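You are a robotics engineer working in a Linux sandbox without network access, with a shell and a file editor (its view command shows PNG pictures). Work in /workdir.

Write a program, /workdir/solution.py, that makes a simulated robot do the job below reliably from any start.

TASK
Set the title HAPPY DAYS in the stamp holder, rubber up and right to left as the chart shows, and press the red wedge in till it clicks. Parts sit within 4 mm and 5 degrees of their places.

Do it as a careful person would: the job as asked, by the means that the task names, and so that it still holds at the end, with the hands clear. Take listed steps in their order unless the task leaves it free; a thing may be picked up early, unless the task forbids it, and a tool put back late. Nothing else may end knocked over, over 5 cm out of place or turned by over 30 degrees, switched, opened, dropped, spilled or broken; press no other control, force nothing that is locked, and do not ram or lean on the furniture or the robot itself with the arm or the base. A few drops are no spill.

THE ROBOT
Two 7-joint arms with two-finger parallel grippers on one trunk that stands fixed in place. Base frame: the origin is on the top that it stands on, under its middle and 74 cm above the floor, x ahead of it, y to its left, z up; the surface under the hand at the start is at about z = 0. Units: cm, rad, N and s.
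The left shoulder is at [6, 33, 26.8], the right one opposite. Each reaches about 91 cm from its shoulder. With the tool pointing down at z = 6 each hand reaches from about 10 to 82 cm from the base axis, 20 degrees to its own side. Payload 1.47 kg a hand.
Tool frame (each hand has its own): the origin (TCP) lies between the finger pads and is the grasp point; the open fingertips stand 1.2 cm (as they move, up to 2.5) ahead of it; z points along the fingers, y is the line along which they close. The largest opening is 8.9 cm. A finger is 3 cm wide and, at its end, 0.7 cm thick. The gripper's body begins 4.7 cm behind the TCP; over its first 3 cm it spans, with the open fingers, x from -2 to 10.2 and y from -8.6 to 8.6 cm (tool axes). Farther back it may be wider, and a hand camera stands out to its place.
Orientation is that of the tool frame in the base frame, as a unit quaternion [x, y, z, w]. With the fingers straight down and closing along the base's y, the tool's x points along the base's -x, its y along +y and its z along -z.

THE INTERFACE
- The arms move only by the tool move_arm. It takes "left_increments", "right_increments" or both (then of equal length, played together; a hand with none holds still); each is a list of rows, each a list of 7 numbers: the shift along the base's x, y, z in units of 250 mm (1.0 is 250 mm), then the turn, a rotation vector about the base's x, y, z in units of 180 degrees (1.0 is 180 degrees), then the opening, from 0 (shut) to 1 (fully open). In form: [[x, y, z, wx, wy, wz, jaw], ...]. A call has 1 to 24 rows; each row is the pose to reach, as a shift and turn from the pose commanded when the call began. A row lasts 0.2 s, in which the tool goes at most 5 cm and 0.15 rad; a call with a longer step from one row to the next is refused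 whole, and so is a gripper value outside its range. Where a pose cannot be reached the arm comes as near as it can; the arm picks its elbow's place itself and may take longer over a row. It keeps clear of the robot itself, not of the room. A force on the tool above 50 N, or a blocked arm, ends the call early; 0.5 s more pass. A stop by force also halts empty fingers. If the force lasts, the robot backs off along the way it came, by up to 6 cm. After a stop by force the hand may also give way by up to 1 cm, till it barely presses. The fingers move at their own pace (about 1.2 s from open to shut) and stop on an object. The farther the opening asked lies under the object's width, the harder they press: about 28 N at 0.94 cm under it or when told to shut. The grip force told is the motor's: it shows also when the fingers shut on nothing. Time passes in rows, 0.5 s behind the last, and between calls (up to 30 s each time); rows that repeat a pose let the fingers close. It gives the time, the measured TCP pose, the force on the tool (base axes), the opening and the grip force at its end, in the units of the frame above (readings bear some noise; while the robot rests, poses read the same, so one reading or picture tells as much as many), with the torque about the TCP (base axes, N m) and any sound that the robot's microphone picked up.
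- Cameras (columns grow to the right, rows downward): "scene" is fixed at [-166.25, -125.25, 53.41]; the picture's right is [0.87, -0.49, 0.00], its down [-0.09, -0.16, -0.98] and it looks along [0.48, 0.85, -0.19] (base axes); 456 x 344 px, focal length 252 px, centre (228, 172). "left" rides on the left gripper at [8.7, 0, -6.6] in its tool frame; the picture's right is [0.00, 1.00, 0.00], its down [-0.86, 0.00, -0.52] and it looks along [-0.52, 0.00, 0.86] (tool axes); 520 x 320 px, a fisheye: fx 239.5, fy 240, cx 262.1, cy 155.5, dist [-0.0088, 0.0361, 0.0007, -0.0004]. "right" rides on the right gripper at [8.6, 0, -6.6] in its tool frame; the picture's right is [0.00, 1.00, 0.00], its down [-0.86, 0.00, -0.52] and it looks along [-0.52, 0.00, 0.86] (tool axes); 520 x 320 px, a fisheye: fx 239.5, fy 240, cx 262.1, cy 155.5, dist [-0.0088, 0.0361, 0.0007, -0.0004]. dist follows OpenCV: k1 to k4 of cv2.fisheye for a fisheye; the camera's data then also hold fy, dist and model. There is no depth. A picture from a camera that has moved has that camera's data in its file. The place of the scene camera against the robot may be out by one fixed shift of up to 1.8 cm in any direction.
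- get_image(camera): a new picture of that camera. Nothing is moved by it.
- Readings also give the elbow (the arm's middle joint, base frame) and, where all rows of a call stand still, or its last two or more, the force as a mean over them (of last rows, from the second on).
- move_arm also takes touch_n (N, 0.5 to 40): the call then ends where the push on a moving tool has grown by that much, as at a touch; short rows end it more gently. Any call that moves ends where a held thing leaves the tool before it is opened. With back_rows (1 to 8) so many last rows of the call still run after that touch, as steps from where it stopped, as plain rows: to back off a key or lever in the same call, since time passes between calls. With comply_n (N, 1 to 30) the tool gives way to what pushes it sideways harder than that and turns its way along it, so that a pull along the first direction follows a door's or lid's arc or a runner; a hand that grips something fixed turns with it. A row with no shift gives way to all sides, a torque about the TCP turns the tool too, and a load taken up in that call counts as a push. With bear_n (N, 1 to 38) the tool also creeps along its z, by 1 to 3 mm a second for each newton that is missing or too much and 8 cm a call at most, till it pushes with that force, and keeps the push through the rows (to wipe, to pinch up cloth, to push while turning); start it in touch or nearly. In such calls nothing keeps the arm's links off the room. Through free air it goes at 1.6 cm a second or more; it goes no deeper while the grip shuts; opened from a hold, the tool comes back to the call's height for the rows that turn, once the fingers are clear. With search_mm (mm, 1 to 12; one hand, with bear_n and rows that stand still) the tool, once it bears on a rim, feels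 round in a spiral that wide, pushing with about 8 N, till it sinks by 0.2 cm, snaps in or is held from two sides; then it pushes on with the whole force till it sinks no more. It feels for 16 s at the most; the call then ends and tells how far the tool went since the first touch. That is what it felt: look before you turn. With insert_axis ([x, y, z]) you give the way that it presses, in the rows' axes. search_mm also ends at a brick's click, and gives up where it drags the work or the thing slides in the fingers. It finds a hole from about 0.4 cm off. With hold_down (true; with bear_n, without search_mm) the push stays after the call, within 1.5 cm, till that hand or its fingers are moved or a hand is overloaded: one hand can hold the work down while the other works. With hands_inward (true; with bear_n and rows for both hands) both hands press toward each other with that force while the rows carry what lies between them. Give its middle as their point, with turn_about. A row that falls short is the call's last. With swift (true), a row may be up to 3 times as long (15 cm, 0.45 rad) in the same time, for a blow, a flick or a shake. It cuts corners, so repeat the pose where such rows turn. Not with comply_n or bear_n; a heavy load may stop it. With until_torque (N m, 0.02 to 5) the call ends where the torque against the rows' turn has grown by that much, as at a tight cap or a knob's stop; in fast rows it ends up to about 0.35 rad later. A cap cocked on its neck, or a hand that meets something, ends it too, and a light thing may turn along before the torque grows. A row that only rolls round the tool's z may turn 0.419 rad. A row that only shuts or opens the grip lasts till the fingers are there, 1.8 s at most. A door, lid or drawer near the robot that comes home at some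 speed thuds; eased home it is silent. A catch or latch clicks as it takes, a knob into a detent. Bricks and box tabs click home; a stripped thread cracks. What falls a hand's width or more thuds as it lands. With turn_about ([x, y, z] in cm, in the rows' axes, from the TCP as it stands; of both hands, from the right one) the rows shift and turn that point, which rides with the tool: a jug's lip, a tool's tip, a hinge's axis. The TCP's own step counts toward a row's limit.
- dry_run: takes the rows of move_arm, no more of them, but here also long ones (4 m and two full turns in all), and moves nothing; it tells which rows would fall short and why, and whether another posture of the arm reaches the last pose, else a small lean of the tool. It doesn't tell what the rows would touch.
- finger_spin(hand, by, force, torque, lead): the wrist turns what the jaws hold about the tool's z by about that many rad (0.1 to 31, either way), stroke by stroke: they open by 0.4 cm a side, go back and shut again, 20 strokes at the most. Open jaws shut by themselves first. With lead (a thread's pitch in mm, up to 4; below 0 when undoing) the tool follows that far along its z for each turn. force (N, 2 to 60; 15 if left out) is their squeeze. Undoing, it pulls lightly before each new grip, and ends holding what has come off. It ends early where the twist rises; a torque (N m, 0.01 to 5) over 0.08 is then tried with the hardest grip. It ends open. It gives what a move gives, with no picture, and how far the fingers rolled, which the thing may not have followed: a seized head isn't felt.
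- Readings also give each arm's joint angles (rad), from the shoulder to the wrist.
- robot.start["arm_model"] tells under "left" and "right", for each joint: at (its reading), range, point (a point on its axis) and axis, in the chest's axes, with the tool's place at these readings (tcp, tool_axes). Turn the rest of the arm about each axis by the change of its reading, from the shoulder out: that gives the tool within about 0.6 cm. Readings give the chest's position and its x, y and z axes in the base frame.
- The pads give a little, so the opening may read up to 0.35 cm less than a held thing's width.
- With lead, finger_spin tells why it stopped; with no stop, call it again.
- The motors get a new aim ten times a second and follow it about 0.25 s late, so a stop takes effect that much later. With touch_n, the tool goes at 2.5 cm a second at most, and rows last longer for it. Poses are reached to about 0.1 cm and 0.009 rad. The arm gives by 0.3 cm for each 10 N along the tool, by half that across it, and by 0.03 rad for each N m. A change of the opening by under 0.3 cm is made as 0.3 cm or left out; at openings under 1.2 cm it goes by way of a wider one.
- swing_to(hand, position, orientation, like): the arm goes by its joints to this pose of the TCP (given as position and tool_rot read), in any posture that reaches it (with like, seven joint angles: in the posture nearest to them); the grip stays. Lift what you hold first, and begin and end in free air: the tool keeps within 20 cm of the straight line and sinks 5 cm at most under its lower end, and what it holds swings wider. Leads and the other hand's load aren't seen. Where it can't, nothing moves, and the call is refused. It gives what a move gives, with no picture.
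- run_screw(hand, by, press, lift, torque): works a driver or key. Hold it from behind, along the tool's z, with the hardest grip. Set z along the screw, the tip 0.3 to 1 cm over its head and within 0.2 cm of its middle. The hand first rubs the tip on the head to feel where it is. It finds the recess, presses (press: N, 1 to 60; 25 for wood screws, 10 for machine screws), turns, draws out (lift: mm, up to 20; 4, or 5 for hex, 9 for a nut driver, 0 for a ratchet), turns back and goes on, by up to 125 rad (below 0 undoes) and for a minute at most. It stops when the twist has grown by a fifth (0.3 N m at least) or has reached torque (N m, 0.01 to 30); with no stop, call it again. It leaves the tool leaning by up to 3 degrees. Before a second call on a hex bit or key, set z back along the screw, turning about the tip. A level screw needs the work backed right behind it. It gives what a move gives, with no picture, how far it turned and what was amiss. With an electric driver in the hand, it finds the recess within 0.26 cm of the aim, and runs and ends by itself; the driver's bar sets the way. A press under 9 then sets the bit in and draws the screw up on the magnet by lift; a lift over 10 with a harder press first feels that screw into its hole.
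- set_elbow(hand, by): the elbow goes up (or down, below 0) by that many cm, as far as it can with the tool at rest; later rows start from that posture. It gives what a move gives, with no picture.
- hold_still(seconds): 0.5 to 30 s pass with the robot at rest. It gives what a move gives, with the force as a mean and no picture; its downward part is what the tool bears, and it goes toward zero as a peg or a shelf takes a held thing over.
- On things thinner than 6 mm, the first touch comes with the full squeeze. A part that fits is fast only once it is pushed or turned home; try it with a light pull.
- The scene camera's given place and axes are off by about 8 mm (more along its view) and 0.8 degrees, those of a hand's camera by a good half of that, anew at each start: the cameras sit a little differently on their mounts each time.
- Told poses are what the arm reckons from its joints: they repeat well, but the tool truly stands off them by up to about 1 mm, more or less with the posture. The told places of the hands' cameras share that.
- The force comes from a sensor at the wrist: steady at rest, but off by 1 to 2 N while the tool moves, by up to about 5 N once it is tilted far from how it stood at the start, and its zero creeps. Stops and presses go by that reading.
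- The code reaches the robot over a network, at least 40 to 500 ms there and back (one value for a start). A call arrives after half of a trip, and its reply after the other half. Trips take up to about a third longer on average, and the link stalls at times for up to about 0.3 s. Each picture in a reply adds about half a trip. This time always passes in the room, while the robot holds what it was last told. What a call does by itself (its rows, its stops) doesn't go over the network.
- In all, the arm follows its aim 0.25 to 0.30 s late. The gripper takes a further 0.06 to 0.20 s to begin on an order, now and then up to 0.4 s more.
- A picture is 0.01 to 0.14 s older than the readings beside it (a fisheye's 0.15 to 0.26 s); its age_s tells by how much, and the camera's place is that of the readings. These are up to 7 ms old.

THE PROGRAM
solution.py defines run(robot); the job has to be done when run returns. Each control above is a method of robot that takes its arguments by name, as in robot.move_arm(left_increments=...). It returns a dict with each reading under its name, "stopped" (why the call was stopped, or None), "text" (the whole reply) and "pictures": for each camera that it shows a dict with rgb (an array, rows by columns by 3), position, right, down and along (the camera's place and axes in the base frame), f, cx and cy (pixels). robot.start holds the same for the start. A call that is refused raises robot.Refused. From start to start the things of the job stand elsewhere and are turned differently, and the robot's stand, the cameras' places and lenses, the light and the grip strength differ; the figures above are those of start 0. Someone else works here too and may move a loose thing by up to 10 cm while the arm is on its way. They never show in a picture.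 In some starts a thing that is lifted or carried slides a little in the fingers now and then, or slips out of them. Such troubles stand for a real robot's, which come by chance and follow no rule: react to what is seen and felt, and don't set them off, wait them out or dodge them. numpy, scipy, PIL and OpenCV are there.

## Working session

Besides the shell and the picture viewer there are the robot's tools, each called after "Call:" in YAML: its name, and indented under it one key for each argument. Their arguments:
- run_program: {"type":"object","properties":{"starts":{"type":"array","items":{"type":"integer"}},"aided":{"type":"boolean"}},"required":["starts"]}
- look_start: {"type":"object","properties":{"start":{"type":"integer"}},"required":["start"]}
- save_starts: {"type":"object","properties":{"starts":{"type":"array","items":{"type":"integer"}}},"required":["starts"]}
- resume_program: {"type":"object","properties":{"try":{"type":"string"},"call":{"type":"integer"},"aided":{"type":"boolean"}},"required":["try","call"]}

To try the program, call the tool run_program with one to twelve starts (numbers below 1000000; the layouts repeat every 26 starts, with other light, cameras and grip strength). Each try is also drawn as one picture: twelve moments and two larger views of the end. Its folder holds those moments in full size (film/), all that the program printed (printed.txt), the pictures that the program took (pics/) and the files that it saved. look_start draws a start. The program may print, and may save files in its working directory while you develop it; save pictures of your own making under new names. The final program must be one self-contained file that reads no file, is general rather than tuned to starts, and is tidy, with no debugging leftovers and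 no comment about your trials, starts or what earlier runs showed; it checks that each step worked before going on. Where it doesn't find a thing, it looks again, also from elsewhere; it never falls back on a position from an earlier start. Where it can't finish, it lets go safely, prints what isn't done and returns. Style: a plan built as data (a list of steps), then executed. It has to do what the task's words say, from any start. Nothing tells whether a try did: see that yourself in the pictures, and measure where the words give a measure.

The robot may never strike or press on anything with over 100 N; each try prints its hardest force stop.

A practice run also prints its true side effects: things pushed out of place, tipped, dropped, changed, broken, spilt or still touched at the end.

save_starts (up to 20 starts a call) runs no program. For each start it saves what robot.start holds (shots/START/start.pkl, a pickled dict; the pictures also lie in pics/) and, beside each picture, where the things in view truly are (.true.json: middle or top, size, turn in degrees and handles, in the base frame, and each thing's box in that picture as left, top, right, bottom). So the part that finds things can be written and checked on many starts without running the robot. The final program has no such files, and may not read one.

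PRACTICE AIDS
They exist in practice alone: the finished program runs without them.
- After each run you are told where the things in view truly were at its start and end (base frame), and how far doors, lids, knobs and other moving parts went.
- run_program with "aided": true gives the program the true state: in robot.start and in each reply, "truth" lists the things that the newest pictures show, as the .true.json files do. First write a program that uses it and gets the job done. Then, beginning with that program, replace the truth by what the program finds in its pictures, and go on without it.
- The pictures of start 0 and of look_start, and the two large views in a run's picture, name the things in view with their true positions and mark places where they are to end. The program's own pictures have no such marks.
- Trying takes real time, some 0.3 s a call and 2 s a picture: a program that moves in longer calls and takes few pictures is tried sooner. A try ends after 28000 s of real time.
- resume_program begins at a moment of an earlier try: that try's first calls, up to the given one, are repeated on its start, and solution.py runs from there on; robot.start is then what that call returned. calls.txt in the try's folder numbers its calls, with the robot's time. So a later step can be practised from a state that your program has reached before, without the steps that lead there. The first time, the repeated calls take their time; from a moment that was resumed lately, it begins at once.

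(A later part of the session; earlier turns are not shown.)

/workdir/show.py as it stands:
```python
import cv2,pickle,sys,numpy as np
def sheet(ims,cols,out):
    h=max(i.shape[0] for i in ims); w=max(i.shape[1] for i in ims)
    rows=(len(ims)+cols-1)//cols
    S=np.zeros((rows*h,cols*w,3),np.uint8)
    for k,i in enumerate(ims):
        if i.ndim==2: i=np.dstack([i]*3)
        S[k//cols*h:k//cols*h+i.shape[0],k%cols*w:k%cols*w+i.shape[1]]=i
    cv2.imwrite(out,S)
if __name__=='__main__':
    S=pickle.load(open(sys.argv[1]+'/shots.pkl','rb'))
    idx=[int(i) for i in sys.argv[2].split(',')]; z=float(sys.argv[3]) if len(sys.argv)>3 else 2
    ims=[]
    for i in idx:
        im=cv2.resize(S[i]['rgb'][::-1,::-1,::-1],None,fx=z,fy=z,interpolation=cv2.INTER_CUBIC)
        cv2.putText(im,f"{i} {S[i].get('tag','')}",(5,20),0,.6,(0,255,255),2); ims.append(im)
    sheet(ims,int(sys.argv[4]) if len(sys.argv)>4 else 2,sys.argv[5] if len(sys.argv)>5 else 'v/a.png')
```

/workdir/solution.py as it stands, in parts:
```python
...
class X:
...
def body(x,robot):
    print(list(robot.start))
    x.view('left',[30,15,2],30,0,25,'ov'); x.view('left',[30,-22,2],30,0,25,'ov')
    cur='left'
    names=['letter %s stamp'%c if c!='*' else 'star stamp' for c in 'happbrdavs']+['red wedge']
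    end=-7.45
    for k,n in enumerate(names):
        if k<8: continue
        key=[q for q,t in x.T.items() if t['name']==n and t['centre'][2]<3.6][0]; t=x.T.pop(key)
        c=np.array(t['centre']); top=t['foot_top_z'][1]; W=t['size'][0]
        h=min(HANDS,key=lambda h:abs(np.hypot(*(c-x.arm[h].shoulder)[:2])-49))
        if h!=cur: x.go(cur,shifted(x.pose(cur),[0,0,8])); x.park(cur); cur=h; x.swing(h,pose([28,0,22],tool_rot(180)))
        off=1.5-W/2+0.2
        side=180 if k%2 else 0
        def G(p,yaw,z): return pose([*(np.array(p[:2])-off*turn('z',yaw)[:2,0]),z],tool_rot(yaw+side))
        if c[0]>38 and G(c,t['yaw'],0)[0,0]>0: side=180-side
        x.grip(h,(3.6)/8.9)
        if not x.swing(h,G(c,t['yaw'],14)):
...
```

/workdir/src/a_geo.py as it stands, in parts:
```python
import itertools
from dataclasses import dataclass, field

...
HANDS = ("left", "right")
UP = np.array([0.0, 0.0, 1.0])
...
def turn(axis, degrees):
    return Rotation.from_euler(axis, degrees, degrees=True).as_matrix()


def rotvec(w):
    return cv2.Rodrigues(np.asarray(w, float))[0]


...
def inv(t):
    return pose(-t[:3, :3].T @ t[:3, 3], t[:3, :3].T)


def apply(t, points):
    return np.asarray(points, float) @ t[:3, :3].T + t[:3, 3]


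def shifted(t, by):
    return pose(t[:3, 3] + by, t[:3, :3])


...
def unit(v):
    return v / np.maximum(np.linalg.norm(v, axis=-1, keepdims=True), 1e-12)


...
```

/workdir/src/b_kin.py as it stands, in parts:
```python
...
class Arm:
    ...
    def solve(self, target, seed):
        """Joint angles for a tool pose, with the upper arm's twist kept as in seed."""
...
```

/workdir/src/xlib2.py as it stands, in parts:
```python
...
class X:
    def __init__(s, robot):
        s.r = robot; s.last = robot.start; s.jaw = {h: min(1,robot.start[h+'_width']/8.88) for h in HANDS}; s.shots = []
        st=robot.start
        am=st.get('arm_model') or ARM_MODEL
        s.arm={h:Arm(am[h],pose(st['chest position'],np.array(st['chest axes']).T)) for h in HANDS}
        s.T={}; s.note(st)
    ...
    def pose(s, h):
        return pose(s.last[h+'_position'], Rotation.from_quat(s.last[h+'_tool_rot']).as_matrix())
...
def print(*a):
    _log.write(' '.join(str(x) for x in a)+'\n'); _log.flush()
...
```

View /workdir/v/a.png

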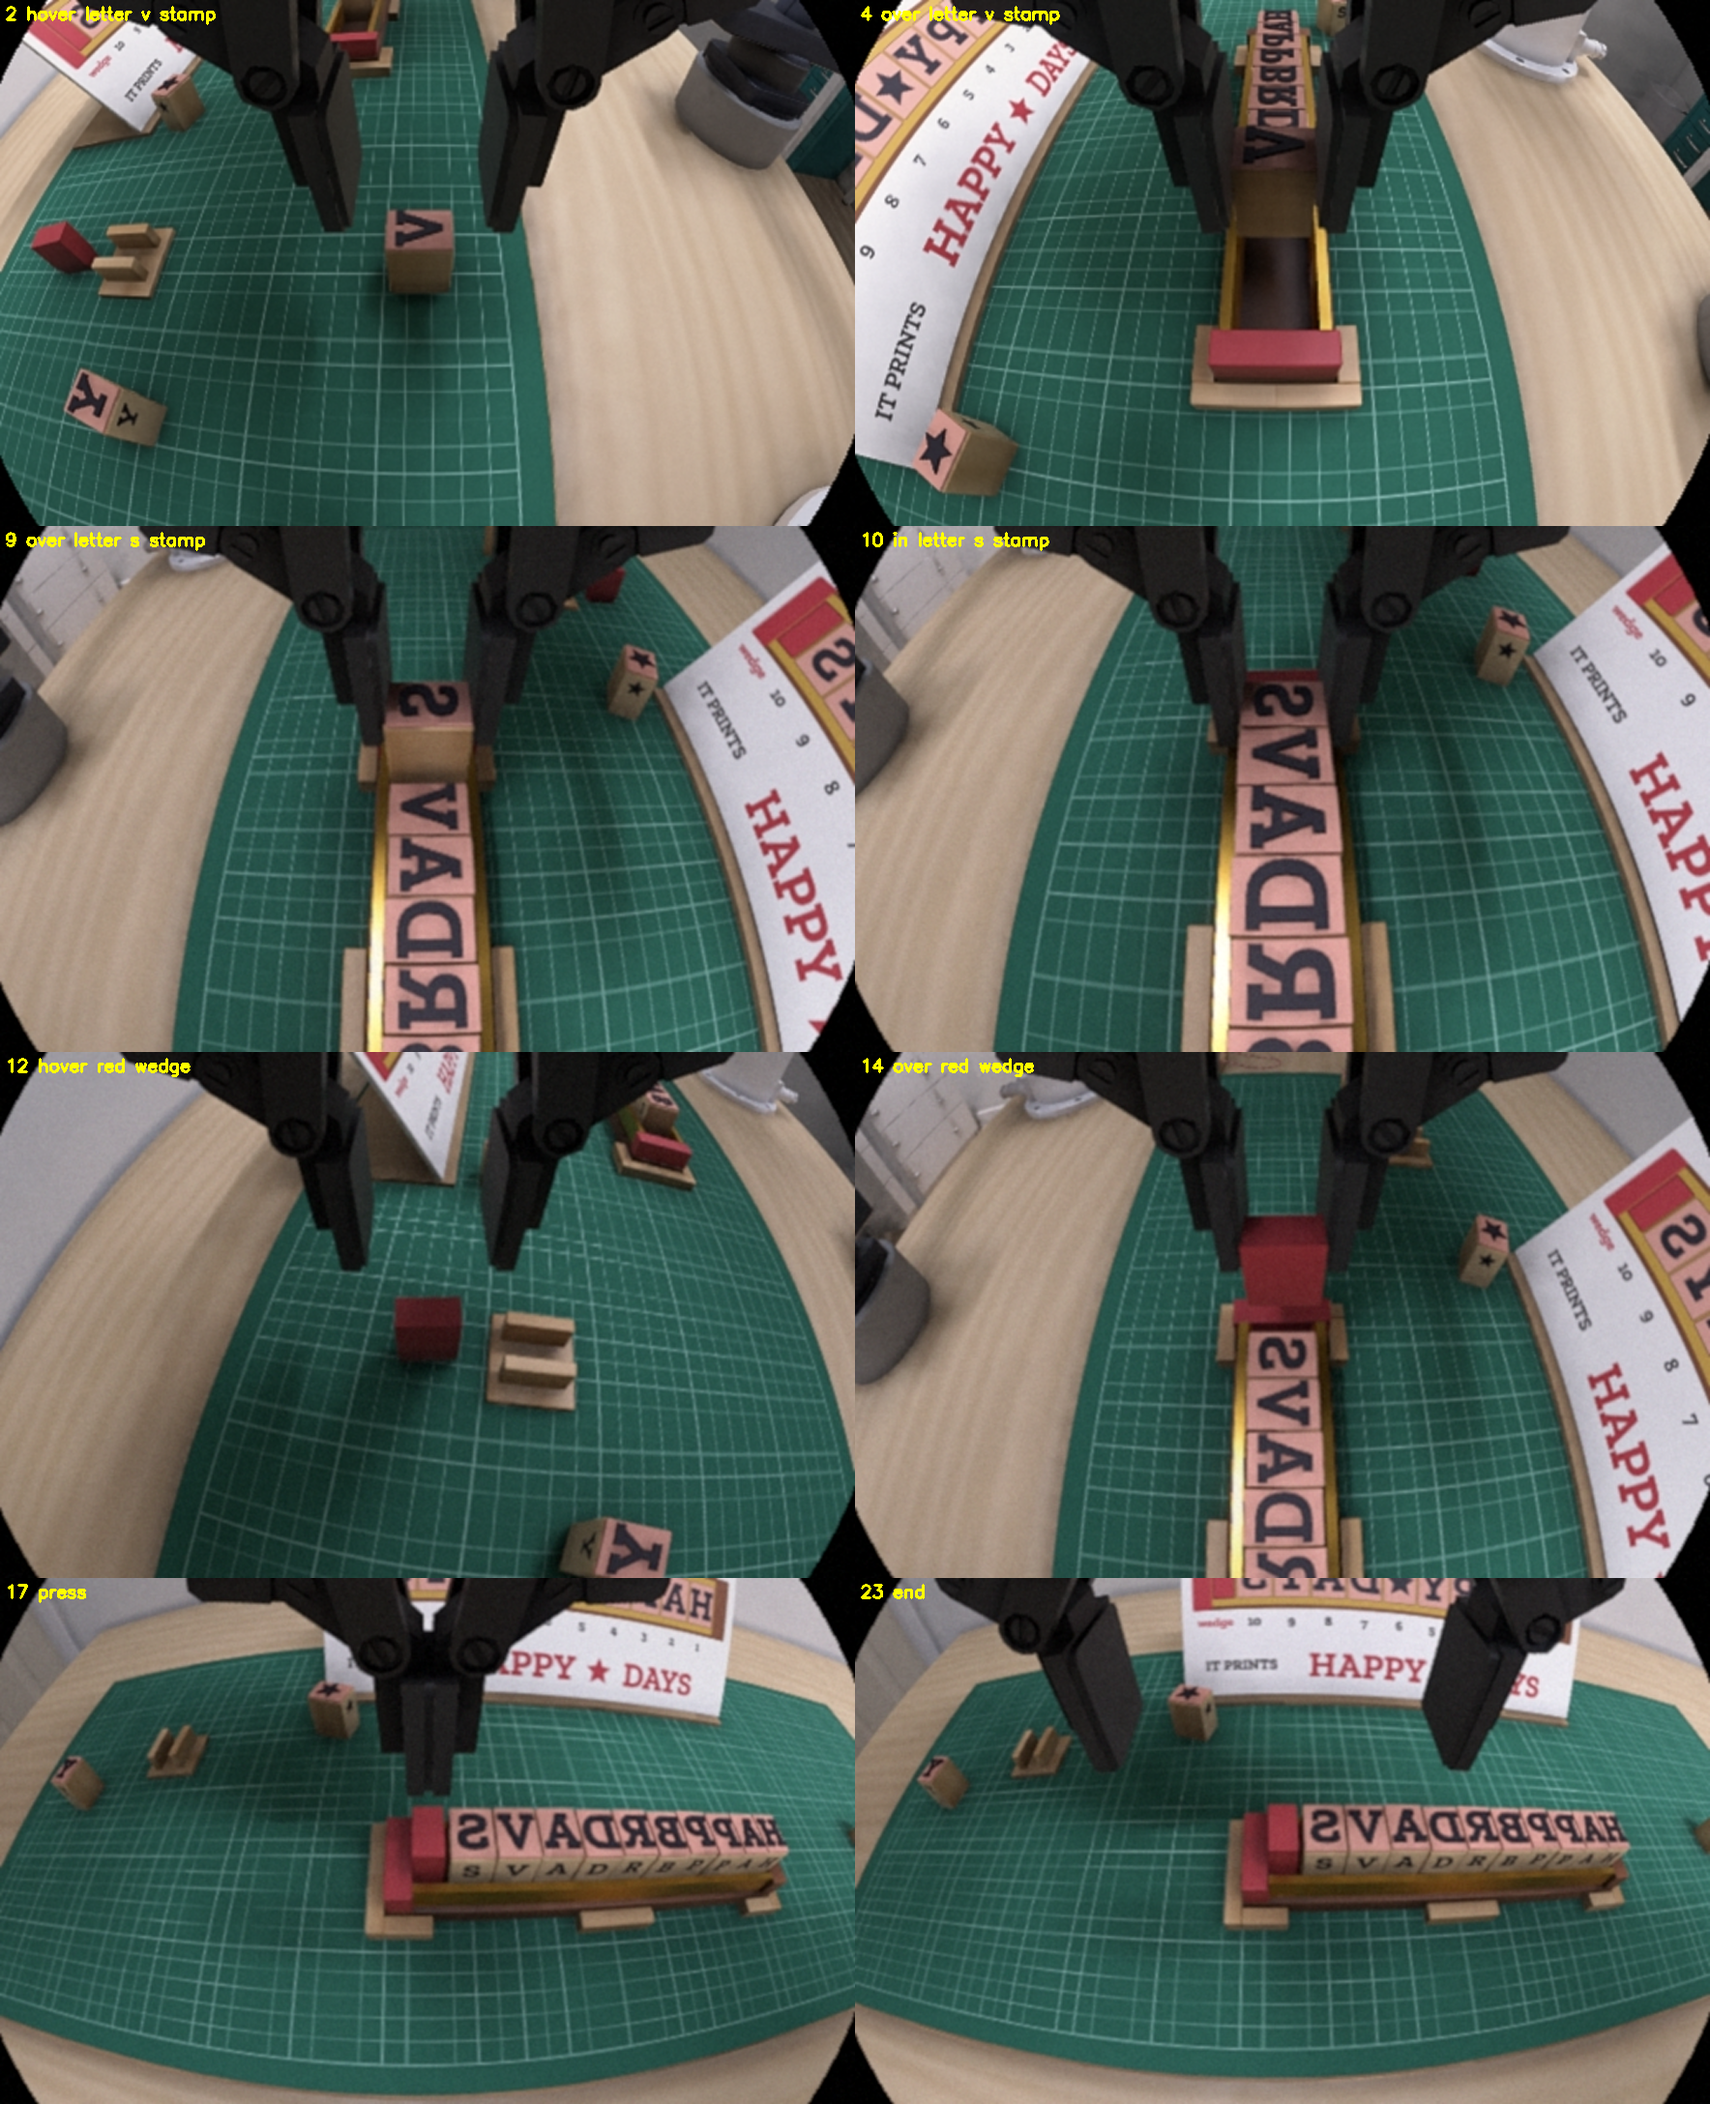

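```bash
cd /workdir
cat > ex1.py <<'E'
import pickle,cv2,numpy as np
exec(open('src/a_geo.py').read())
from show import sheet
def proj(p,X,M=np.eye(4)):
    R=Rotation.from_matrix(np.array([p['right'],p['down'],p['along']]).T).as_matrix()
    c=apply(inv(pose(p['position'],R)@M),X); r=np.hypot(c[...,0],c[...,1])+1e-9; t=np.arctan2(r,c[...,2]); k=p['dist']
    d=t*(1+k[0]*t**2+k[1]*t**4+k[2]*t**6+k[3]*t**8)/r
    return np.stack([p['f']*d*c[...,0]+p['cx'],p['fy']*d*c[...,1]+p['cy']],-1)
def rect(p,T,w,h,s,M=np.eye(4)):
    u,v=np.meshgrid((np.arange(int(w*s))+.5)/s-w/2,h/2-(np.arange(int(h*s))+.5)/s)
    uv=proj(p,apply(T,np.stack([u,v,0*u],-1)),M).astype(np.float32)
    return cv2.remap(p['rgb'],uv[...,0],uv[...,1],cv2.INTER_CUBIC)
if __name__=='__main__':
    S=pickle.load(open('runs/006_start0/shots.pkl','rb'))
    ims=[];G={}
    for p in S:
        if p['tag'].endswith(' stamp') and p['tag'].split()[0] in('letter','star'):
            t=min([t for t in p['truth'] if t['name']==p['tag']],key=lambda t:np.linalg.norm(proj(p,np.array(t['centre']))-[262,155]))
            T=pose([*t['centre'][:2],t['foot_top_z'][1]-.04],turn('z',t['yaw']))
            im=rect(p,T,4,4,50); f=im.astype(float)
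            m=((f[...,0]>1.15*f[...,1])&(f[...,2]>.92*f[...,1])&(f[...,0]>90))|((f[...,2]>f[...,1]*1.1)&(f[...,0]>.85*f[...,1]))
            m=cv2.morphologyEx(m.astype(np.uint8),cv2.MORPH_CLOSE,np.ones((7,7))); m=cv2.morphologyEx(m,cv2.MORPH_OPEN,np.ones((21,21)))
            ys,xs=np.nonzero(m); T=T@pose([(xs.mean()+.5)/50-2,2-(ys.mean()+.5)/50,0])
            print(p['tag'],np.ptp(xs)/50,np.ptp(ys)/50,T[:3,3]-t['centre'])
            G[p['tag'].split()[-2].upper().replace('STAR','*')]=rect(p,T,1.8,2.4,40)
            ims.append(rect(p,T,2.6,3.2,65)[...,::-1])
    sheet(ims,11,'v/a.png'); pickle.dump(G,open('g0.pkl','wb'))
E
python3 ex1.py
```

```text
letter o stamp 1.56 2.16 [ 0.51613007 -0.36463472  1.66      ]
letter p stamp 1.58 2.16 [ 0.47862862 -0.33326226  1.66      ]
letter r stamp 1.58 2.16 [ 0.50067137 -0.35357165  1.66      ]
letter d stamp 1.58 2.16 [ 0.53527181 -0.34473422  1.66      ]
star stamp 1.62 2.14 [ 0.68628212 -0.00225803  1.66      ]
letter b stamp 1.56 2.18 [0.61305382 0.09384429 1.66      ]
letter a stamp 1.58 2.14 [0.59240243 0.10761275 1.66      ]
letter h stamp 1.56 2.18 [ 0.74643447 -0.0392314   1.66      ]
letter v stamp 1.54 2.12 [0.5201913  0.09570732 1.66      ]
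letter y stamp 1.58 2.12 [0.66164599 0.00649224 1.66      ]
```

View /workdir/v/a.png

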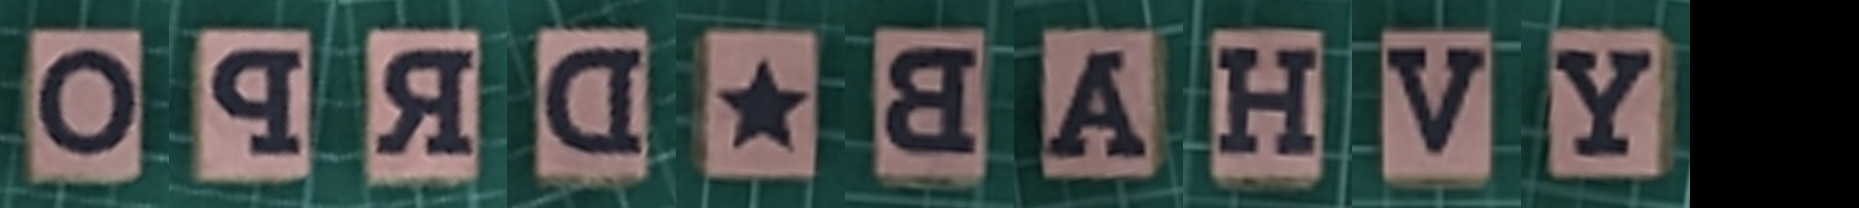

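```bash
cd /workdir; sed -i 's/^from dataclasses import dataclass, field/from dataclasses import dataclass\nfrom functools import cached_property, lru_cache/' src/a_geo.py
cat >> src/a_geo.py <<'E'

def corners(low, high):
    return np.array(list(itertools.product(*zip(low, high))), float)


def carry(poses, points):
    """Points (n, 3) under each of the poses (k, 4, 4): (k, n, 3)."""
    return points @ poses[:, :3, :3].transpose(0, 2, 1) + poses[:, None, :3, 3]


def nudged(t, twists):
    """A pose under each twist: a shift and a turn about its own origin, in base axes."""
    out = np.repeat(t[None], len(twists), 0)
    out[:, :3, :3] = Rotation.from_rotvec(twists[:, 3:]).as_matrix() @ t[:3, :3]
    out[:, :3, 3] += twists[:, :3]
    return out


def free_moves(cm, degrees):
    return np.diag([cm] * 3 + [np.radians(degrees)] * 3)


def flat_moves(cm, degrees):
    return free_moves(cm, degrees)[[0, 1, 5]]


def lattice(*axes):
    return np.stack(np.meshgrid(*axes, indexing="ij"), -1).reshape(-1, len(axes))


def polish(score, start, moves, rounds=7):
    """Climb a score of poses from start along the given twists; gives the pose and its score."""
    n = len(moves)
    probes = lattice(*[(0.0, -1.0, 1.0)] * n)
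    probes = probes[np.abs(probes).sum(1) <= 2]
    i, j = np.triu_indices(n)
    solver = np.linalg.pinv(np.c_[probes, probes[:, i] * probes[:, j], np.ones(len(probes))])
    here, size, best = start, 1.0, (start, -np.inf)
    for _ in range(rounds):
        poses = nudged(here, size * probes @ moves)
        values = score(poses)
        top = int(np.argmax(values))
        if values[top] > best[1]:
            best = poses[top], float(values[top])
        terms = solver @ values
        curve = np.zeros((n, n))
        curve[i, j] = terms[n:-1]
        curve += curve.T
        here = best[0]
        if np.linalg.eigvalsh(curve)[-1] < -1e-9 and values[top] >= best[1]:
            step = -np.linalg.solve(curve, terms[:n])
            length = np.abs(step).max()
            here = nudged(poses[0], (size * step * min(1.0, 2.0 / (length + 1e-9)) @ moves)[None])[0]
            size *= 0.5 if length < 1 else 1.0
        elif top == 0 or values[top] < best[1]:
            size *= 0.5
        if size < 0.1:
            break
    return best

E
cat > src/c_shapes.py <<'E'

# ------------------------------------------------------------ known shapes
# A part's own frame: x along the row toward its start, y toward the letter's head, z up.

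STAMP = np.array([1.8, 2.4, 3.3])
WEDGE = np.array([1.2, 2.3, 3.1])
MAT_Z = 1.4
FACE_Z = 1.6
LABEL_Z, LABEL_SCALE = 0.72, 0.53

OPEN = 8.9
PAD_HALF = 1.5
CAMERA_AT = np.array([8.65, 0.0, -6.6])
CAMERA_ALONG = np.array([-0.517, 0.0, 0.856])


def tip_ahead(opening):
    """How far the fingertips stand ahead of the TCP: they ride on links 5.5 cm long."""
    return float(np.sqrt(5.5 ** 2 - (opening / 2 - 0.9) ** 2) - 3.0)


def finger_boxes(opening):
    """Tip, blade, knuckle and link of both fingers as (low, high) corners in the tool frame."""
    pad, tip = opening / 2, tip_ahead(opening)
    side = [((-1.5, pad, tip - 1.8), (1.5, pad + 0.72, tip)),
            ((-1.6, pad, tip - 4.0), (1.6, pad + 1.4, tip - 1.8)),
            ((-1.7, pad, tip - 5.4), (1.7, pad + 2.4, tip - 4.0)),
            ((-1.9, 1.0, tip - 8.5), (1.9, pad + 3.8, tip - 5.4))]
    return side + [((a[0], -b[1], a[2]), (b[0], -a[1], b[2])) for a, b in side]

E
cat > src/d_view.py <<'E'

# ---------------------------------------------------------------- pictures

class View:
    """One picture of a hand camera, with the place that it was taken from."""

    def __init__(self, picture, hand, tool, opening, mount=None):
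        self.hand, self.tool, self.opening = hand, tool, opening
        self.rgb = np.asarray(picture["rgb"], np.float32)
        self.focal = np.array([picture["f"], picture.get("fy", picture["f"])], np.float32)
        self.centre = np.array([picture["cx"], picture["cy"]], np.float32)
        self.dist = [float(k) for k in picture["dist"]] if picture.get("model") == "fisheye" else None
        axes = np.array([picture["right"], picture["down"], picture["along"]]).T
        self.told = pose(picture["position"], Rotation.from_matrix(axes).as_matrix())
        self.remount(mount)

    def remount(self, mount):
        """Use a correction of the camera's told place, and mask the gripper out."""
        self.camera = self.told if mount is None else self.told @ mount
        self.eye = self.camera[:3, 3]
        hidden = np.zeros(self.rgb.shape[:2], np.uint8)
        for low, high in finger_boxes(self.opening):
            outline = cv2.convexHull(self.project(apply(self.tool, corners(low, high))))
            cv2.fillConvexPoly(hidden, np.round(outline).astype(np.int32), 1)
        grow = 25 if mount is None else 5
        hidden = cv2.dilate(hidden, np.ones((grow, grow), np.uint8))
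        hidden[-16:] = 1
        if self.dist:
            rows, cols = np.indices(hidden.shape)
            hidden[np.hypot(cols - self.centre[0], rows - self.centre[1]) > 1.06 * self.focal[0]] = 1
        self.clear = 1 - hidden.astype(np.float32)

    def project(self, points, camera=None):
        camera = self.camera if camera is None else camera
        local = ((points - camera[:3, 3]) @ camera[:3, :3]).astype(np.float32)
        if self.dist is None:
            scale = 1 / np.maximum(local[..., 2], 1e-3)
        else:
            radius = np.sqrt(local[..., 0] ** 2 + local[..., 1] ** 2) + 1e-9
            angle = np.arctan2(radius, local[..., 2])
            a2, k = angle * angle, self.dist
            scale = angle * (1 + a2 * (k[0] + a2 * (k[1] + a2 * (k[2] + a2 * k[3])))) / radius
            scale = np.where(angle < 1.5, scale, 9 / radius)
        return local[..., :2] * scale[..., None] * self.focal + self.centre

    def sample(self, image, points):
        pixels = self.project(points)
        flat = pixels.reshape(-1, pixels.shape[-2], 2)
        return cv2.remap(image, flat, None, cv2.INTER_LINEAR).reshape(pixels.shape[:-1] + image.shape[2:])

    def sees(self, points):
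        return self.sample(self.clear, points) > 0.99

    def zoom(self, point, direction):
        """Pixels for each cm along a direction at a point."""
        ends = self.project(np.array([point - 0.5 * direction, point + 0.5 * direction]))
        return float(np.linalg.norm(ends[1] - ends[0])) + 1e-6

    @cached_property
    def red(self):
        return cv2.GaussianBlur(self.rgb[..., 0], (0, 0), 0.6)

    @cached_property
    def smooth(self):
        return cv2.GaussianBlur(self.rgb, (0, 0), 0.8)

    @cached_property
    def green(self):
        """1 where the mat shows, 0 elsewhere."""
        r, g, _ = cv2.split(self.smooth)
        return np.clip((g - r) / (g + r + 10) * 12, 0, 1)

    @cached_property
    def slopes(self):
        """Products of the colour gradients (xx, xy, yy), without the mat's grid lines."""
        opened = cv2.morphologyEx(self.smooth, cv2.MORPH_OPEN, np.ones((5, 5), np.uint8))
        mat = cv2.erode(self.green, np.ones((3, 3), np.uint8))[..., None]
        image = np.sqrt(self.smooth + mat * (opened - self.smooth) + 4)
        level = cv2.blur(image, (7, 7)).mean(2, keepdims=True) * (1 + 2 * mat)
        gx, gy = (cv2.Scharr(image, -1, *order) / (16 * level) for order in ((1, 0), (0, 1)))
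        return np.dstack([(gx * gx).sum(2), (gx * gy).sum(2), (gy * gy).sum(2)])


class Plan:
    """A level grid over the bench onto which pictures are laid; rows go along x, columns along y."""

    def __init__(self, low, high, step):
        self.low, self.step = np.array(low[:2], float), step
        self.xy = np.stack(np.meshgrid(np.arange(low[0], high[0], step), np.arange(low[1], high[1], step),
                                       indexing="ij"), -1)

    def at(self, z):
        return np.dstack([self.xy, np.broadcast_to(z, self.xy.shape[:2])])

    def disc(self, cm):
        size = 2 * int(round(cm / self.step / 2)) + 1
        return cv2.getStructuringElement(cv2.MORPH_ELLIPSE, (size, size))

    def peaks(self, values, least, apart):
        found = np.argwhere((values >= cv2.dilate(values, self.disc(2 * apart))) & (values > least))
        return [tuple(p) for p in found[np.argsort(-values[tuple(found.T)])]]


class Edges:
    """Sample points on straight edges of a shape, each with the normals of its two faces."""

    def __init__(self, lines, spacing):
        rows = [(a + (b - a) * (k + 0.5) / n, unit(b - a), first, second)
                for a, b, first, second in np.array(lines, float)
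                for n in [max(3, int(np.linalg.norm(b - a) / spacing))] for k in range(n)]
        self.points, self.tangents, self.first, self.second = np.array(rows).transpose(1, 0, 2)

    def score(self, views, poses):
        """The mean strength (0 to 1) of the picture's edges along these, for each pose."""
        points, ahead = carry(poses, self.points), carry(poses, self.points + 0.2 * self.tangents)
        total, count = np.zeros(len(poses)), np.full(len(poses), 1e-6)
        for view in views:
            eye = np.einsum("kji,kj->ki", poses[:, :3, :3], view.eye - poses[:, :3, 3])[:, None] - self.points
            facing = ((eye * self.first).sum(2) > 0) | ((eye * self.second).sum(2) > 0)
            pixels = view.project(points)
            run = view.project(ahead) - pixels
            length = np.linalg.norm(run, axis=2) + 1e-6
            dx, dy = run[..., 0] / length, run[..., 1] / length
            xx, xy, yy = cv2.split(cv2.remap(view.slopes, pixels, None, cv2.INTER_LINEAR))
            across = np.sqrt(np.maximum(xx * dy * dy - 2 * xy * dx * dy + yy * dx * dx, 0))
            along = np.sqrt(np.maximum(xx + yy - across ** 2, 0))
            strength = np.maximum(across - along, 0)
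            weight = facing * length * (cv2.remap(view.clear, pixels, None, cv2.INTER_LINEAR) > 0.99)
            total += (weight * strength / (strength + 0.15)).sum(1)
            count += weight.sum(1)
        return total / count


def box_lines(low, high, top_only=False):
    """The edges of a box as (start, end, normal, normal)."""
    lines, ends, axes = [], np.array([low, high], float), np.eye(3)
    for along, (a, b) in enumerate(((1, 2), (0, 2), (0, 1))):
        for side_a, side_b in itertools.product((0, 1), repeat=2):
            if not top_only or (b == 2 and side_b):
                line = ends.copy()
                line[:, a], line[:, b] = ends[side_a, a], ends[side_b, b]
                lines.append((*line, axes[a] * (2 * side_a - 1), axes[b] * (2 * side_b - 1)))
    return lines


STAMP_EDGES = Edges(box_lines(-STAMP / 2, (0.9, 1.2, 1.52)), 0.45)


# ----------------------------------------------------------------- letters

LETTERS = list(OUTLINES)
INK_PX = 40


@lru_cache(maxsize=None)
def ink(letter):
    """The inked part of a rubber face on a canvas 4 cm square; rows go along x, columns along y."""
    canvas = np.zeros((16 * INK_PX, 16 * INK_PX), np.uint8)
    loops = [np.array(loop.split(), float).reshape(-1, 2)[:, ::-1] / 100 for loop in OUTLINES[letter].split("/")]
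    cv2.fillPoly(canvas, [np.round((loop + 2) * 4 * INK_PX - 0.5).astype(np.int32) for loop in loops], 1)
    return cv2.resize(canvas.astype(np.float32), None, fx=0.25, fy=0.25, interpolation=cv2.INTER_AREA)


def ink_at(letter, xy, blur):
    soft = ndimage.gaussian_filter(ink(letter), np.multiply(blur, INK_PX))
    return ndimage.map_coordinates(soft, np.moveaxis((xy + 2) * INK_PX - 0.5, -1, 0), order=1)


class Print:
    """A lettered patch on a stamp, compared with pictures by correlation."""

    def __init__(self, frame, half, stretch):
        self.frame, self.stretch = frame, np.array(stretch)
        self.xy = lattice(*[np.arange(-h, h + 0.01, 0.1) for h in half])
        self.points = apply(frame, np.c_[self.xy, np.zeros(len(self.xy))])
        self.shading = np.linalg.qr(np.c_[np.ones(len(self.xy)), self.xy])[0]

    def plain(self, values):
        return unit(values - values @ self.shading @ self.shading.T)

    @lru_cache(maxsize=None)
    def template(self, letter, blur):
        return self.plain(-ink_at(letter, self.xy / self.stretch, np.abs(blur / self.stretch)))

    def sight(self, view, t, slant=0.3, masked=True):
        """How a view shows the patch of a stamp at t: (view, weight, blur), or None."""
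        patch = t @ self.frame
        if unit(view.eye - patch[:3, 3]) @ patch[:3, 2] < slant:
            return None
        if masked and view.sees(apply(t, self.points)).mean() < 0.95:
            return None
        zoom = np.array([view.zoom(patch[:3, 3], patch[:3, k]) for k in (0, 1)])
        if zoom.min() < 3.0:
            return None
        return view, float(zoom.prod()), tuple(np.round(np.hypot(1.0 / zoom, 0.03) * 50) / 50)

    def sights(self, views, t, most=4, **how):
        found = filter(None, (self.sight(view, t, **how) for view in views))
        return sorted(found, key=lambda sight: -sight[1])[:most]

    def score(self, sights, letter, poses):
        points = carry(poses, self.points)
        total = sum(weight * self.plain(view.sample(view.red, points)) @ self.template(letter, blur)
                    for view, weight, blur in sights)
        return total / sum(sight[1] for sight in sights) if sights else np.zeros(len(poses))


RUBBER = Print(pose((0, 0, FACE_Z)), (0.75, 1.05), (1.0, 1.0))
LABEL = Print(pose((0, -1.2, LABEL_Z), turn("x", 90)), (0.6, 0.6), (-LABEL_SCALE, LABEL_SCALE))
BANK_STEP, BANK_HALF, BANK_YAWS = 0.125, 11, np.arange(0, 360, 10)


@lru_cache(maxsize=None)
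def letter_bank():
    """Every letter at every turn as filters for a plan, with the face's outline at each turn."""
    span = np.arange(-BANK_HALF, BANK_HALF + 1) * BANK_STEP
    local = np.array([lattice(span, span) @ turn("z", yaw)[:2, :2] for yaw in BANK_YAWS])
    inside = (np.abs(local) < (0.78, 1.08)).all(2).astype(np.float32)
    filters = np.array([-ink_at(letter, local, (0.11, 0.11)) * inside for letter in LETTERS])
    filters -= inside * filters.sum(2, keepdims=True) / inside.sum(1, keepdims=True)
    return unit(filters).astype(np.float32), inside


def spot_letters(view, height):
    """Rubber faces that look up in one view, taken to lie at a height: (letter, pose, score)."""
    reach = min(1.25 * (view.eye[2] - height), 34.0)
    plan = Plan(view.eye - reach, view.eye + reach, BANK_STEP)
    pixels = view.project(plan.at(height))
    r, g, _ = cv2.split(cv2.remap(view.smooth, pixels, None, cv2.INTER_LINEAR))
    red = cv2.remap(view.red, pixels, None, cv2.INTER_LINEAR)
    usable = cv2.erode(cv2.remap(view.clear, pixels, None, cv2.INTER_LINEAR), plan.disc(1.5)) > 0.99
    strokes = 1 - (r + 4) / (cv2.morphologyEx(r, cv2.MORPH_CLOSE, plan.disc(1.2)) + 4)
    strokes = cv2.GaussianBlur(strokes * (r > 0.85 * g), (0, 0), 0.45 / BANK_STEP)
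    usable &= cv2.GaussianBlur(r - 1.04 * g, (0, 0), 0.4 / BANK_STEP) > 0
    filters, inside = letter_bank()
    slack, side, found = 4, 2 * BANK_HALF + 1, []
    padded = np.pad(red, BANK_HALF + slack, mode="edge")
    for i, j in plan.peaks(strokes * usable, 0.07, 0.9)[:70]:
        window = padded[i:i + side + 2 * slack, j:j + side + 2 * slack]
        cuts = np.lib.stride_tricks.sliding_window_view(window - window.mean(), (side, side)).reshape(-1, side * side).T
        spread = inside @ cuts ** 2 - (inside @ cuts) ** 2 / inside.sum(1, keepdims=True)
        match = filters @ cuts / np.sqrt(np.maximum(spread, 1.0))
        letter, yaw, cut = np.unravel_index(np.argmax(match), match.shape)
        if match[letter, yaw, cut] > 0.72:
            xy = plan.xy[i, j] + (np.array(divmod(cut, 2 * slack + 1)) - slack) * BANK_STEP
            t = pose((*xy, height - FACE_Z), turn("z", BANK_YAWS[yaw]))
            sights = RUBBER.sights([view], t)
            if sights:
                t, value = polish(lambda p: RUBBER.score(sights, LETTERS[letter], p), t, flat_moves(0.06, 4), 3)
                found.append((LETTERS[letter], t, value))
    return found


def slid_to(view, t, z):
    """The stamp's pose with its middle at height z and its face on the same line of sight."""
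    face = t[:3, 3] + FACE_Z * UP
    return shifted(t, (face - view.eye) * (z - t[2, 3]) / (face[2] - view.eye[2]))

E
cat > mkglyph.py <<'E'
import cv2,numpy as np,textwrap
def outlines(G,w,h,eps=0.018):
    # G: letter -> ink map (1=ink), image rows = -y, cols = x
    out={}
    for k in 'HAPY*DSBORV':
        g=cv2.resize(G[k].astype(np.float32),(int(w*200),int(h*200)),interpolation=cv2.INTER_CUBIC)
        m=(g>.5).astype(np.uint8)
        yy,xx=np.indices(m.shape); m[(abs((xx+.5)/200-w/2)>.77)|(abs((yy+.5)/200-h/2)>.95)]=0
        cs,_=cv2.findContours(m,cv2.RETR_LIST,cv2.CHAIN_APPROX_NONE); L=[]
        for c in sorted(cs,key=cv2.contourArea,reverse=True):
            if cv2.contourArea(c)<600: continue
            a=cv2.approxPolyDP(c,eps*200,True)[:,0]
            L.append(' '.join(f'{round(((x+.5)/200-w/2)*100)} {round((h/2-(y+.5)/200)*100)}' for x,y in a))
        out[k]=' / '.join(L)
    s='\n# The inked outlines of the rubber faces as x y pairs in 0.1 mm; "/" begins a hole.\nOUTLINES = {\n'
    for k,v in out.items():
        ls=textwrap.wrap(v,104)
        s+=f'    "{k}": '+'\n         '.join('"'+l+(' "' if i<len(ls)-1 else '"') for i,l in enumerate(ls))+',\n'
    open('src/c_glyphs.py','w').write(s+'}\n\n')
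if __name__=='__main__':
    import pickle
    from ex1 import *
    G=pickle.load(open('g0.pkl','rb'))
    p=pickle.load(open('runs/012_start70/shots.pkl','rb'))[15]
    best=None
    for dx in np.arange(-1,1,.04):
      for dy in np.arange(-1,1,.04):
        a=rect(p,pose([30.5+dx,-6.5+dy,5.81],turn('z',-90)),1.8,2.4,40)[...,0]; c=np.corrcoef(a[6:-6,6:-6].ravel(),G['V'][6:-6,6:-6,0].ravel())[0,1]
        if best is None or c>best[0]: best=c,dx,dy
    print(best); G['S']=rect(p,pose([30.5+best[1],-4.7+best[2],5.81],turn('z',-90)),1.8,2.4,40)
    I={}
    for k,g in G.items():
        r=g[...,0].astype(float); lo,hi=np.percentile(r[6:-6,6:-6],[8,80]); I[k]=(hi-r)/(hi-lo)
    outlines(I,1.8,2.4)
E
python3 mkglyph.py
cat > dev.py <<'E'
import pickle,glob,time,json,sys,os
for f in ['a_geo','b_kin','c_shapes','c_glyphs','d_view','e_scene','f_plan']:
    if os.path.exists(f'/workdir/src/{f}.py'): exec(compile(open(f'/workdir/src/{f}.py').read(),f'src/{f}.py','exec'))
from show import sheet
np.set_printoptions(precision=2,suppress=True,linewidth=200)
def load(run,tags=None):
    S=pickle.load(open(glob.glob(f'runs/{run}*')[0]+'/shots.pkl','rb')); V=[]
    for p in S:
        if tags and not p['tag'].startswith(tags): continue
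        v=View(p,p['hand'],p['tcp'] if isinstance(p['tcp'],np.ndarray) else pose(*p['tcp']),p['width']); v.tag=p['tag']; v.truth=p.get('truth') or []; v.p=p; V.append(v)
    return V
def short(n): return {'star stamp':'*','red wedge':'wedge'}.get(n) or (n.split()[1].upper() if n.startswith('letter') else n)
def rect(v,T,w,h,s):
    u,y=np.meshgrid((np.arange(int(w*s))+.5)/s-w/2,h/2-(np.arange(int(h*s))+.5)/s)
    uv=v.project(apply(T,np.stack([u,y,0*u],-1)))
    return cv2.remap(v.rgb,uv,None,cv2.INTER_CUBIC)
def u8(a): return np.clip(a,0,255).astype(np.uint8)[...,::-1].copy()
E
cat > t1.py <<'E'
from dev import *
for run in ('006','005_start21','005_start17'):
  V=load(run,'ov'); T={(t['name'],tuple(t['centre'])):t for v in V for t in v.truth if t['name'].endswith(' stamp')}
  good=[];bad=[];t0=time.time()
  for v in V:
    for l,t,s in spot_letters(v,4.65):
        tt=min(T.values(),key=lambda q:np.linalg.norm(slid_to(v,t,q['centre'][2])[:3,3]-q['centre']))
        d=np.linalg.norm(slid_to(v,t,tt['centre'][2])[:3,3]-tt['centre'])
        (good if d<1.5 and short(tt['name'])==l else bad).append((l,short(tt['name']) if d<1.5 else '',round(s,2)))
  print(time.time()-t0,len(good),np.percentile([g[2] for g in good],[0,10,50]),sorted(bad,key=lambda b:-b[2])[:12],len(bad))
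E
python3 t1.py
```

```text
(np.float64(0.927048448178883), np.float64(0.16000000000000103), np.float64(-0.07999999999999918))
1.1158032417297363 63 [0.78 0.88 0.95] [('*', '', 0.9), ('A', '', 0.9), ('*', '', 0.89), ('*', '', 0.89), ('P', '', 0.88), ('*', '', 0.88), ('*', '', 0.87), ('A', '', 0.87), ('*', '', 0.87), ('*', '', 0.86), ('*', '', 0.86), ('*', '', 0.86)] 54
0.9956526756286621 55 [0.75 0.84 0.94] [('*', '', 0.92), ('*', '', 0.91), ('*', '', 0.91), ('*', '', 0.91), ('A', '', 0.91), ('*', '', 0.91), ('*', '', 0.9), ('*', '', 0.9), ('*', '', 0.9), ('*', '', 0.9), ('*', '', 0.9), ('*', '', 0.89)] 95
0.9003663063049316 66 [0.77 0.88 0.95] [('A', '', 0.95), ('*', '', 0.94), ('*', '', 0.94), ('V', '', 0.92), ('B', '', 0.92), ('Y', '', 0.91), ('*', '', 0.91), ('*', '', 0.9), ('*', 'A', 0.9), ('*', '', 0.9), ('A', '', 0.9), ('*', '', 0.9)] 97
```

```bash
cd /workdir; cat > t1.py <<'E'
from dev import *
G=[];B=[]
for run in ('006','005_start21','005_start17','009','010'):
  V=load(run,'ov'); T={(t['name'],tuple(t['centre'])):t for v in V for t in v.truth if t['name'].endswith(' stamp')}
  for v in V:
    for l,t,s in spot_letters(v,4.65):
        tt=min(T.values(),key=lambda q:np.linalg.norm(slid_to(v,t,q['centre'][2])[:3,3]-q['centre']))
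        d=np.linalg.norm(slid_to(v,t,tt['centre'][2])[:3,3]-tt['centre'])
        c=v.sample(v.smooth,apply(t,RUBBER.points)); k=RUBBER.template(l,(0.1,0.1))
        pad=np.log(c[k>np.percentile(k,70)].mean(0)); dark=np.log(c[k<np.percentile(k,15)].mean(0))
        f=[s,pad[0]-pad[1],pad[2]-pad[1],pad@[1,-2,1],dark[0]-dark[1],dark[2]-dark[1],(dark-pad)@[0,-1,1],(dark-pad)@[-1,0,1],pad[0]-dark[0],dark@[1,-2,1]]
        (G if d<2 and short(tt['name'])==l else B).append(f)
print(len(G),len(B));print(np.percentile(G,[0,2,10,50,90,100],axis=0));print(np.percentile(B,[0,10,50,80,90,100],axis=0))
G=np.array(G);B=np.array(B)
f=lambda A:(A[:,7]>0.05)&(A[:,3]>-0.0)&(A[:,9]>-0.03)&(A[:,8]>.3)&(A[:,1]<.6)
print(f(G).sum(),f(B).sum(),B[f(B)][:,0])
E
python3 t1.py
```

```text
313 380
[[ 0.73  0.07 -0.14  0.04  0.08 -0.12 -0.   -0.15  0.23  0.18]
 [ 0.8   0.12 -0.12  0.08  0.14 -0.09  0.02 -0.1   0.32  0.24]
 [ 0.87  0.17 -0.1   0.12  0.19 -0.05  0.04 -0.07  0.43  0.27]
 [ 0.95  0.24 -0.07  0.17  0.3   0.01  0.08  0.02  0.68  0.31]
 [ 0.97  0.29 -0.03  0.21  0.36  0.09  0.13  0.12  0.96  0.36]
 [ 0.99  0.33 -0.    0.28  0.42  0.18  0.21  0.32  1.37  0.42]]
[[ 0.46 -0.03 -0.39 -0.09 -0.06 -0.53 -0.27 -0.82  0.11 -0.17]
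 [ 0.74  0.05 -0.19 -0.02  0.05 -0.24 -0.07 -0.36  0.18 -0.05]
 [ 0.82  0.15 -0.02  0.12  0.23  0.01  0.03 -0.03  0.3   0.28]
 [ 0.87  0.27  0.03  0.2   0.45  0.09  0.09  0.08  0.69  0.48]
 [ 0.89  0.3   0.05  0.23  0.56  0.13  0.14  0.18  0.86  0.62]
 [ 0.95  0.4   0.15  0.31  1.    0.4   0.29  0.42  1.18  1.16]]
114 94 [0.86 0.86 0.9  0.87 0.9  0.86 0.89 0.89 0.75 0.86 0.74 0.87 0.85 0.9  0.91 0.83 0.84 0.84 0.91 0.91 0.89 0.79 0.9  0.82 0.91 0.9  0.9  0.88 0.83 0.85 0.76 0.85 0.82 0.9  0.87 0.82 0.88 0.89 0.82
 0.87 0.8  0.91 0.9  0.75 0.81 0.85 0.85 0.76 0.73 0.89 0.75 0.82 0.84 0.88 0.89 0.73 0.78 0.81 0.8  0.84 0.89 0.83 0.88 0.9  0.88 0.9  0.9  0.87 0.86 0.89 0.8  0.78 0.83 0.8  0.88 0.89 0.88 0.85
 0.86 0.75 0.9  0.91 0.89 0.88 0.89 0.82 0.65 0.68 0.73 0.9  0.89 0.91 0.88 0.77]
```

```bash
cd /workdir; python3 - <<'E'
s=open('src/d_view.py').read()
s=s.replace('''                found.append((LETTERS[letter], t, value))
''','''                if value > 0.78 and rubbery(sights[0], LETTERS[letter], t):
                    found.append((LETTERS[letter], t, value))
''')
s=s.replace('''def spot_letters(''','''def rubbery(sight, letter, t):
    """Whether a face has the colours of dark ink on pink rubber, unlike wood, shadow or red print."""
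    view, _, blur = sight
    colours, shade = view.sample(view.smooth, apply(t, RUBBER.points)) + 1, RUBBER.template(letter, blur)
    pad = np.log(colours[shade >= np.percentile(shade, 70)].mean(0))
    dark = np.log(colours[shade <= np.percentile(shade, 15)].mean(0))
    drop = pad - dark
    return bool(pad @ (1, -2, 1) > -0.02 and dark @ (1, -2, 1) > 0.1 and drop[0] > max(0.2, 0.72 * drop[1]))


def spot_letters(''')
open('src/d_view.py','w').write(s)
E
cat > src/e_scene.py <<'E'

# ------------------------------------------------------ finding the stamps

LEVELS = (0.0, MAT_Z)


def letter_tracks(views, apart):
    """Sightings (view, letter, pose, score) of upright stamps, grouped by stamp."""
    def gap(a, b):
        return min(np.linalg.norm(slid_to(a[0], a[2], z)[:3, 3] - slid_to(b[0], b[2], z)[:3, 3])
                   for z in np.add(LEVELS, STAMP[2] / 2))

    tracks = []
    seen = [(view, *hit) for view in views for hit in spot_letters(view, MAT_Z + STAMP[2] - 0.4)]
    for hit in sorted(seen, key=lambda hit: -hit[3]):
        same = [track for track in tracks if track[0][1] == hit[1] and gap(track[0], hit) < apart]
        if not same:
            tracks.append([hit])
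        elif all(hit[0] is not other[0] for other in same[0]):
            same[0].append(hit)
    return tracks


def fit_mounts(views):
    """How each camera truly sits on its hand, from stamps seen from many sides; None if too few show."""
    tracks = [track for track in letter_tracks(views, 1.7) if len(track) >= 3]
    levels = np.add(LEVELS, STAMP[2] / 2 + FACE_Z)
    places = np.array([track[0][2][:3, 3] + FACE_Z * UP for track in tracks])
    seen = []
    for view in views:
        hits = [(k, hit[2][:3, 3] + FACE_Z * UP) for k, track in enumerate(tracks) for hit in track if hit[0] is view]
        if hits:
            seen.append((view, [k for k, _ in hits], view.project(np.array([p for _, p in hits]))))
    if any(sum(len(ks) >= 2 for view, ks, _ in seen if view.hand == hand) < 4 for hand in HANDS):
        return None

    def mounts(x):
        return {hand: pose(m[:3], rotvec(np.radians(m[3:]))) for hand, m in zip(HANDS, x[:12].reshape(2, 6))}

    def misses(x, heights, firm):
        mount, at = mounts(x), x[12:].reshape(-1, 3)
        off = [(view.project(at[ks], view.told @ mount[view.hand]) - pixels).ravel() / 0.5 for view, ks, pixels in seen]
        return np.concatenate(off + [x[:12] / 0.7, (at[:, 2] - heights) / firm])

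    x = solve(lambda x: misses(x, levels[1], 1.0), np.r_[np.zeros(12), places.ravel()])
    heights = levels[np.abs(x[14::3, None] - levels).argmin(1)]
    x = solve(lambda x: misses(x, heights, 0.04), x)
    LAST['x']=x; LAST['res']=misses(x, heights, 0.04); LAST['tracks']=tracks  #DEV
    return mounts(x)

E
cat >> src/a_geo.py <<'E'

def solve(misses, start, step=0.01):
    """Least squares that shrugs off outliers."""
    def slopes(x):
        here = misses(x)
        return np.array([(misses(x + d) - here) / step for d in np.eye(len(x)) * step]).T

    rough = least_squares(misses, start, slopes, loss="soft_l1", max_nfev=15).x
    return least_squares(misses, rough, slopes, loss="cauchy", max_nfev=15).x

E
sed -i '1a LAST={}' dev.py
cat >> dev.py <<'E'
def truth(V):
    T={}
    for v in V:
        for t in v.truth: T[(t['name'],tuple(t['centre']))]=t
    return list(T.values())
def calib(run):
    V=load(run); M=fit_mounts([v for v in V if v.tag=='ov'])
    for v in V: v.remount(M[v.hand])
    return V,M
E
cat > t2.py <<'E'
from dev import *
for run in ('006','005_start21','005_start17','009','010'):
    t0=time.time(); V,M=calib(run); T=truth(V)
    print(run,round(time.time()-t0,1),LAST['x'][:12],'res',np.percentile(np.abs(LAST['res'][:-26])*.5,[50,90,100]))
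    o=[]
    for tr,p in zip(LAST['tracks'],LAST['x'][12:].reshape(-1,3)):
        tt=min(T,key=lambda q:np.linalg.norm(p-q['centre'])); o.append(f"{tr[0][1]}{len(tr)} {(p-tt['centre']-[0,0,1.65])}")
    print('  ',' '.join(o))
E
python3 t2.py
```

```text
006 1.5 [-0.06  0.29 -0.41  0.09 -0.11  0.04 -0.06 -0.49 -0.71  0.44  0.2  -0.54] res [0.14 0.29 0.48]
   Y5 [-0.03  0.09  0.  ] *5 [ 0.03  0.06 -0.  ] P7 [-0.03  0.04 -0.  ] B6 [-0.01  0.06 -0.01] V6 [-0.05  0.06  0.01] A6 [ 0.05 -0.03 -0.  ] A6 [-0.02  0.07 -0.  ] D5 [ 0.08  0.01 -0.  ] H5 [0.01 0.09 0.  ] P3 [ 0.1  -0.01 -0.  ]
005_start21 3.0 [-0.42 -0.05 -0.06 -0.67 -0.07 -0.07  0.16  0.09 -0.68  0.    0.26  0.47] res [0.08 0.37 1.65]
   *4 [-0.08  0.08  0.  ] D6 [-0.06  0.06 -0.  ] Y4 [-0.03  0.03  0.  ] V6 [-0.04  0.08  0.  ] R3 [-0.05  0.04 -0.  ] A5 [-0.03  0.07 -0.01] H5 [-0.04  0.07 -0.  ] B4 [-0.08  0.09  0.  ] S3 [-0.    0.08 -0.  ] P5 [-0.06  0.06 -0.  ] Y4 [-0.02  0.06 -0.  ] O3 [-0.08  0.06 -0.  ] *3 [-15.31 -10.25   1.81]
005_start17 1.8 [-0.02  0.15 -0.29 -0.21  0.13  0.58  0.59  0.37  0.23 -0.55 -0.13 -0.29] res [ 0.12  0.37 17.94]
   A6 [-0.02 -0.01  0.01] A6 [ 0.02 -0.01  0.  ] *5 [-0.02  0.    0.  ] S6 [ 0.08  0.   -0.  ] R5 [0.01 0.05 0.01] B5 [-0.05 -0.03  0.01] D4 [ 0.04 -0.01  0.  ] H6 [-0.01 -0.04 -0.  ] P4 [ 0.01  0.05 -0.  ] Y3 [-0.   -0.02  0.01] P5 [ 0.04  0.01 -0.01] O4 [ 0.01  0.05 -0.  ] V5 [-0.   -0.05  0.  ] *3 [ 7.53  2.44 -4.8 ] *3 [ 3.94  6.36 -4.8 ]
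009 1.9 [-0.34  0.16  0.12 -0.3   0.5  -0.13 -0.32  0.19 -0.7  -0.3   0.17  0.04] res [0.07 0.27 7.61]
   *5 [ 0.01 -0.01 -0.  ] P7 [ 0.02 -0.03  0.02] Y3 [-0.01 -0.04 -0.  ] D4 [ 0.01  0.07 -0.  ] Y3 [ 0.03  0.06 -0.  ] V6 [-0.03 -0.02 -0.  ] H5 [-0.01 -0.02  0.01] A6 [-0.02 -0.01  0.01] A6 [ 0.02 -0.01  0.  ] B7 [-0.04 -0.02  0.01] P4 [-0.03  0.05 -0.  ] S3 [-0.01  0.03 -0.01] *3 [-17.93  -6.17   1.4 ]
010 1.9 [ 0.2  -0.11  0.22 -0.82 -0.09  0.46 -0.06  0.58  1.27  0.17  0.01 -0.11] res [0.11 0.3  0.69]
   *4 [ 0.06 -0.08  0.01] P7 [ 0.1  -0.02  0.02] Y4 [ 0.11 -0.07 -0.  ] V6 [ 0.06 -0.04 -0.01] A5 [ 0.06 -0.04 -0.  ] S4 [-0.07  0.03 -0.  ] B6 [ 0.01 -0.05  0.01] A6 [0.   0.01 0.  ] H4 [ 0.11 -0.06  0.  ] P4 [-0.11  0.04 -0.  ] D3 [-0.01  0.03 -0.  ]
```

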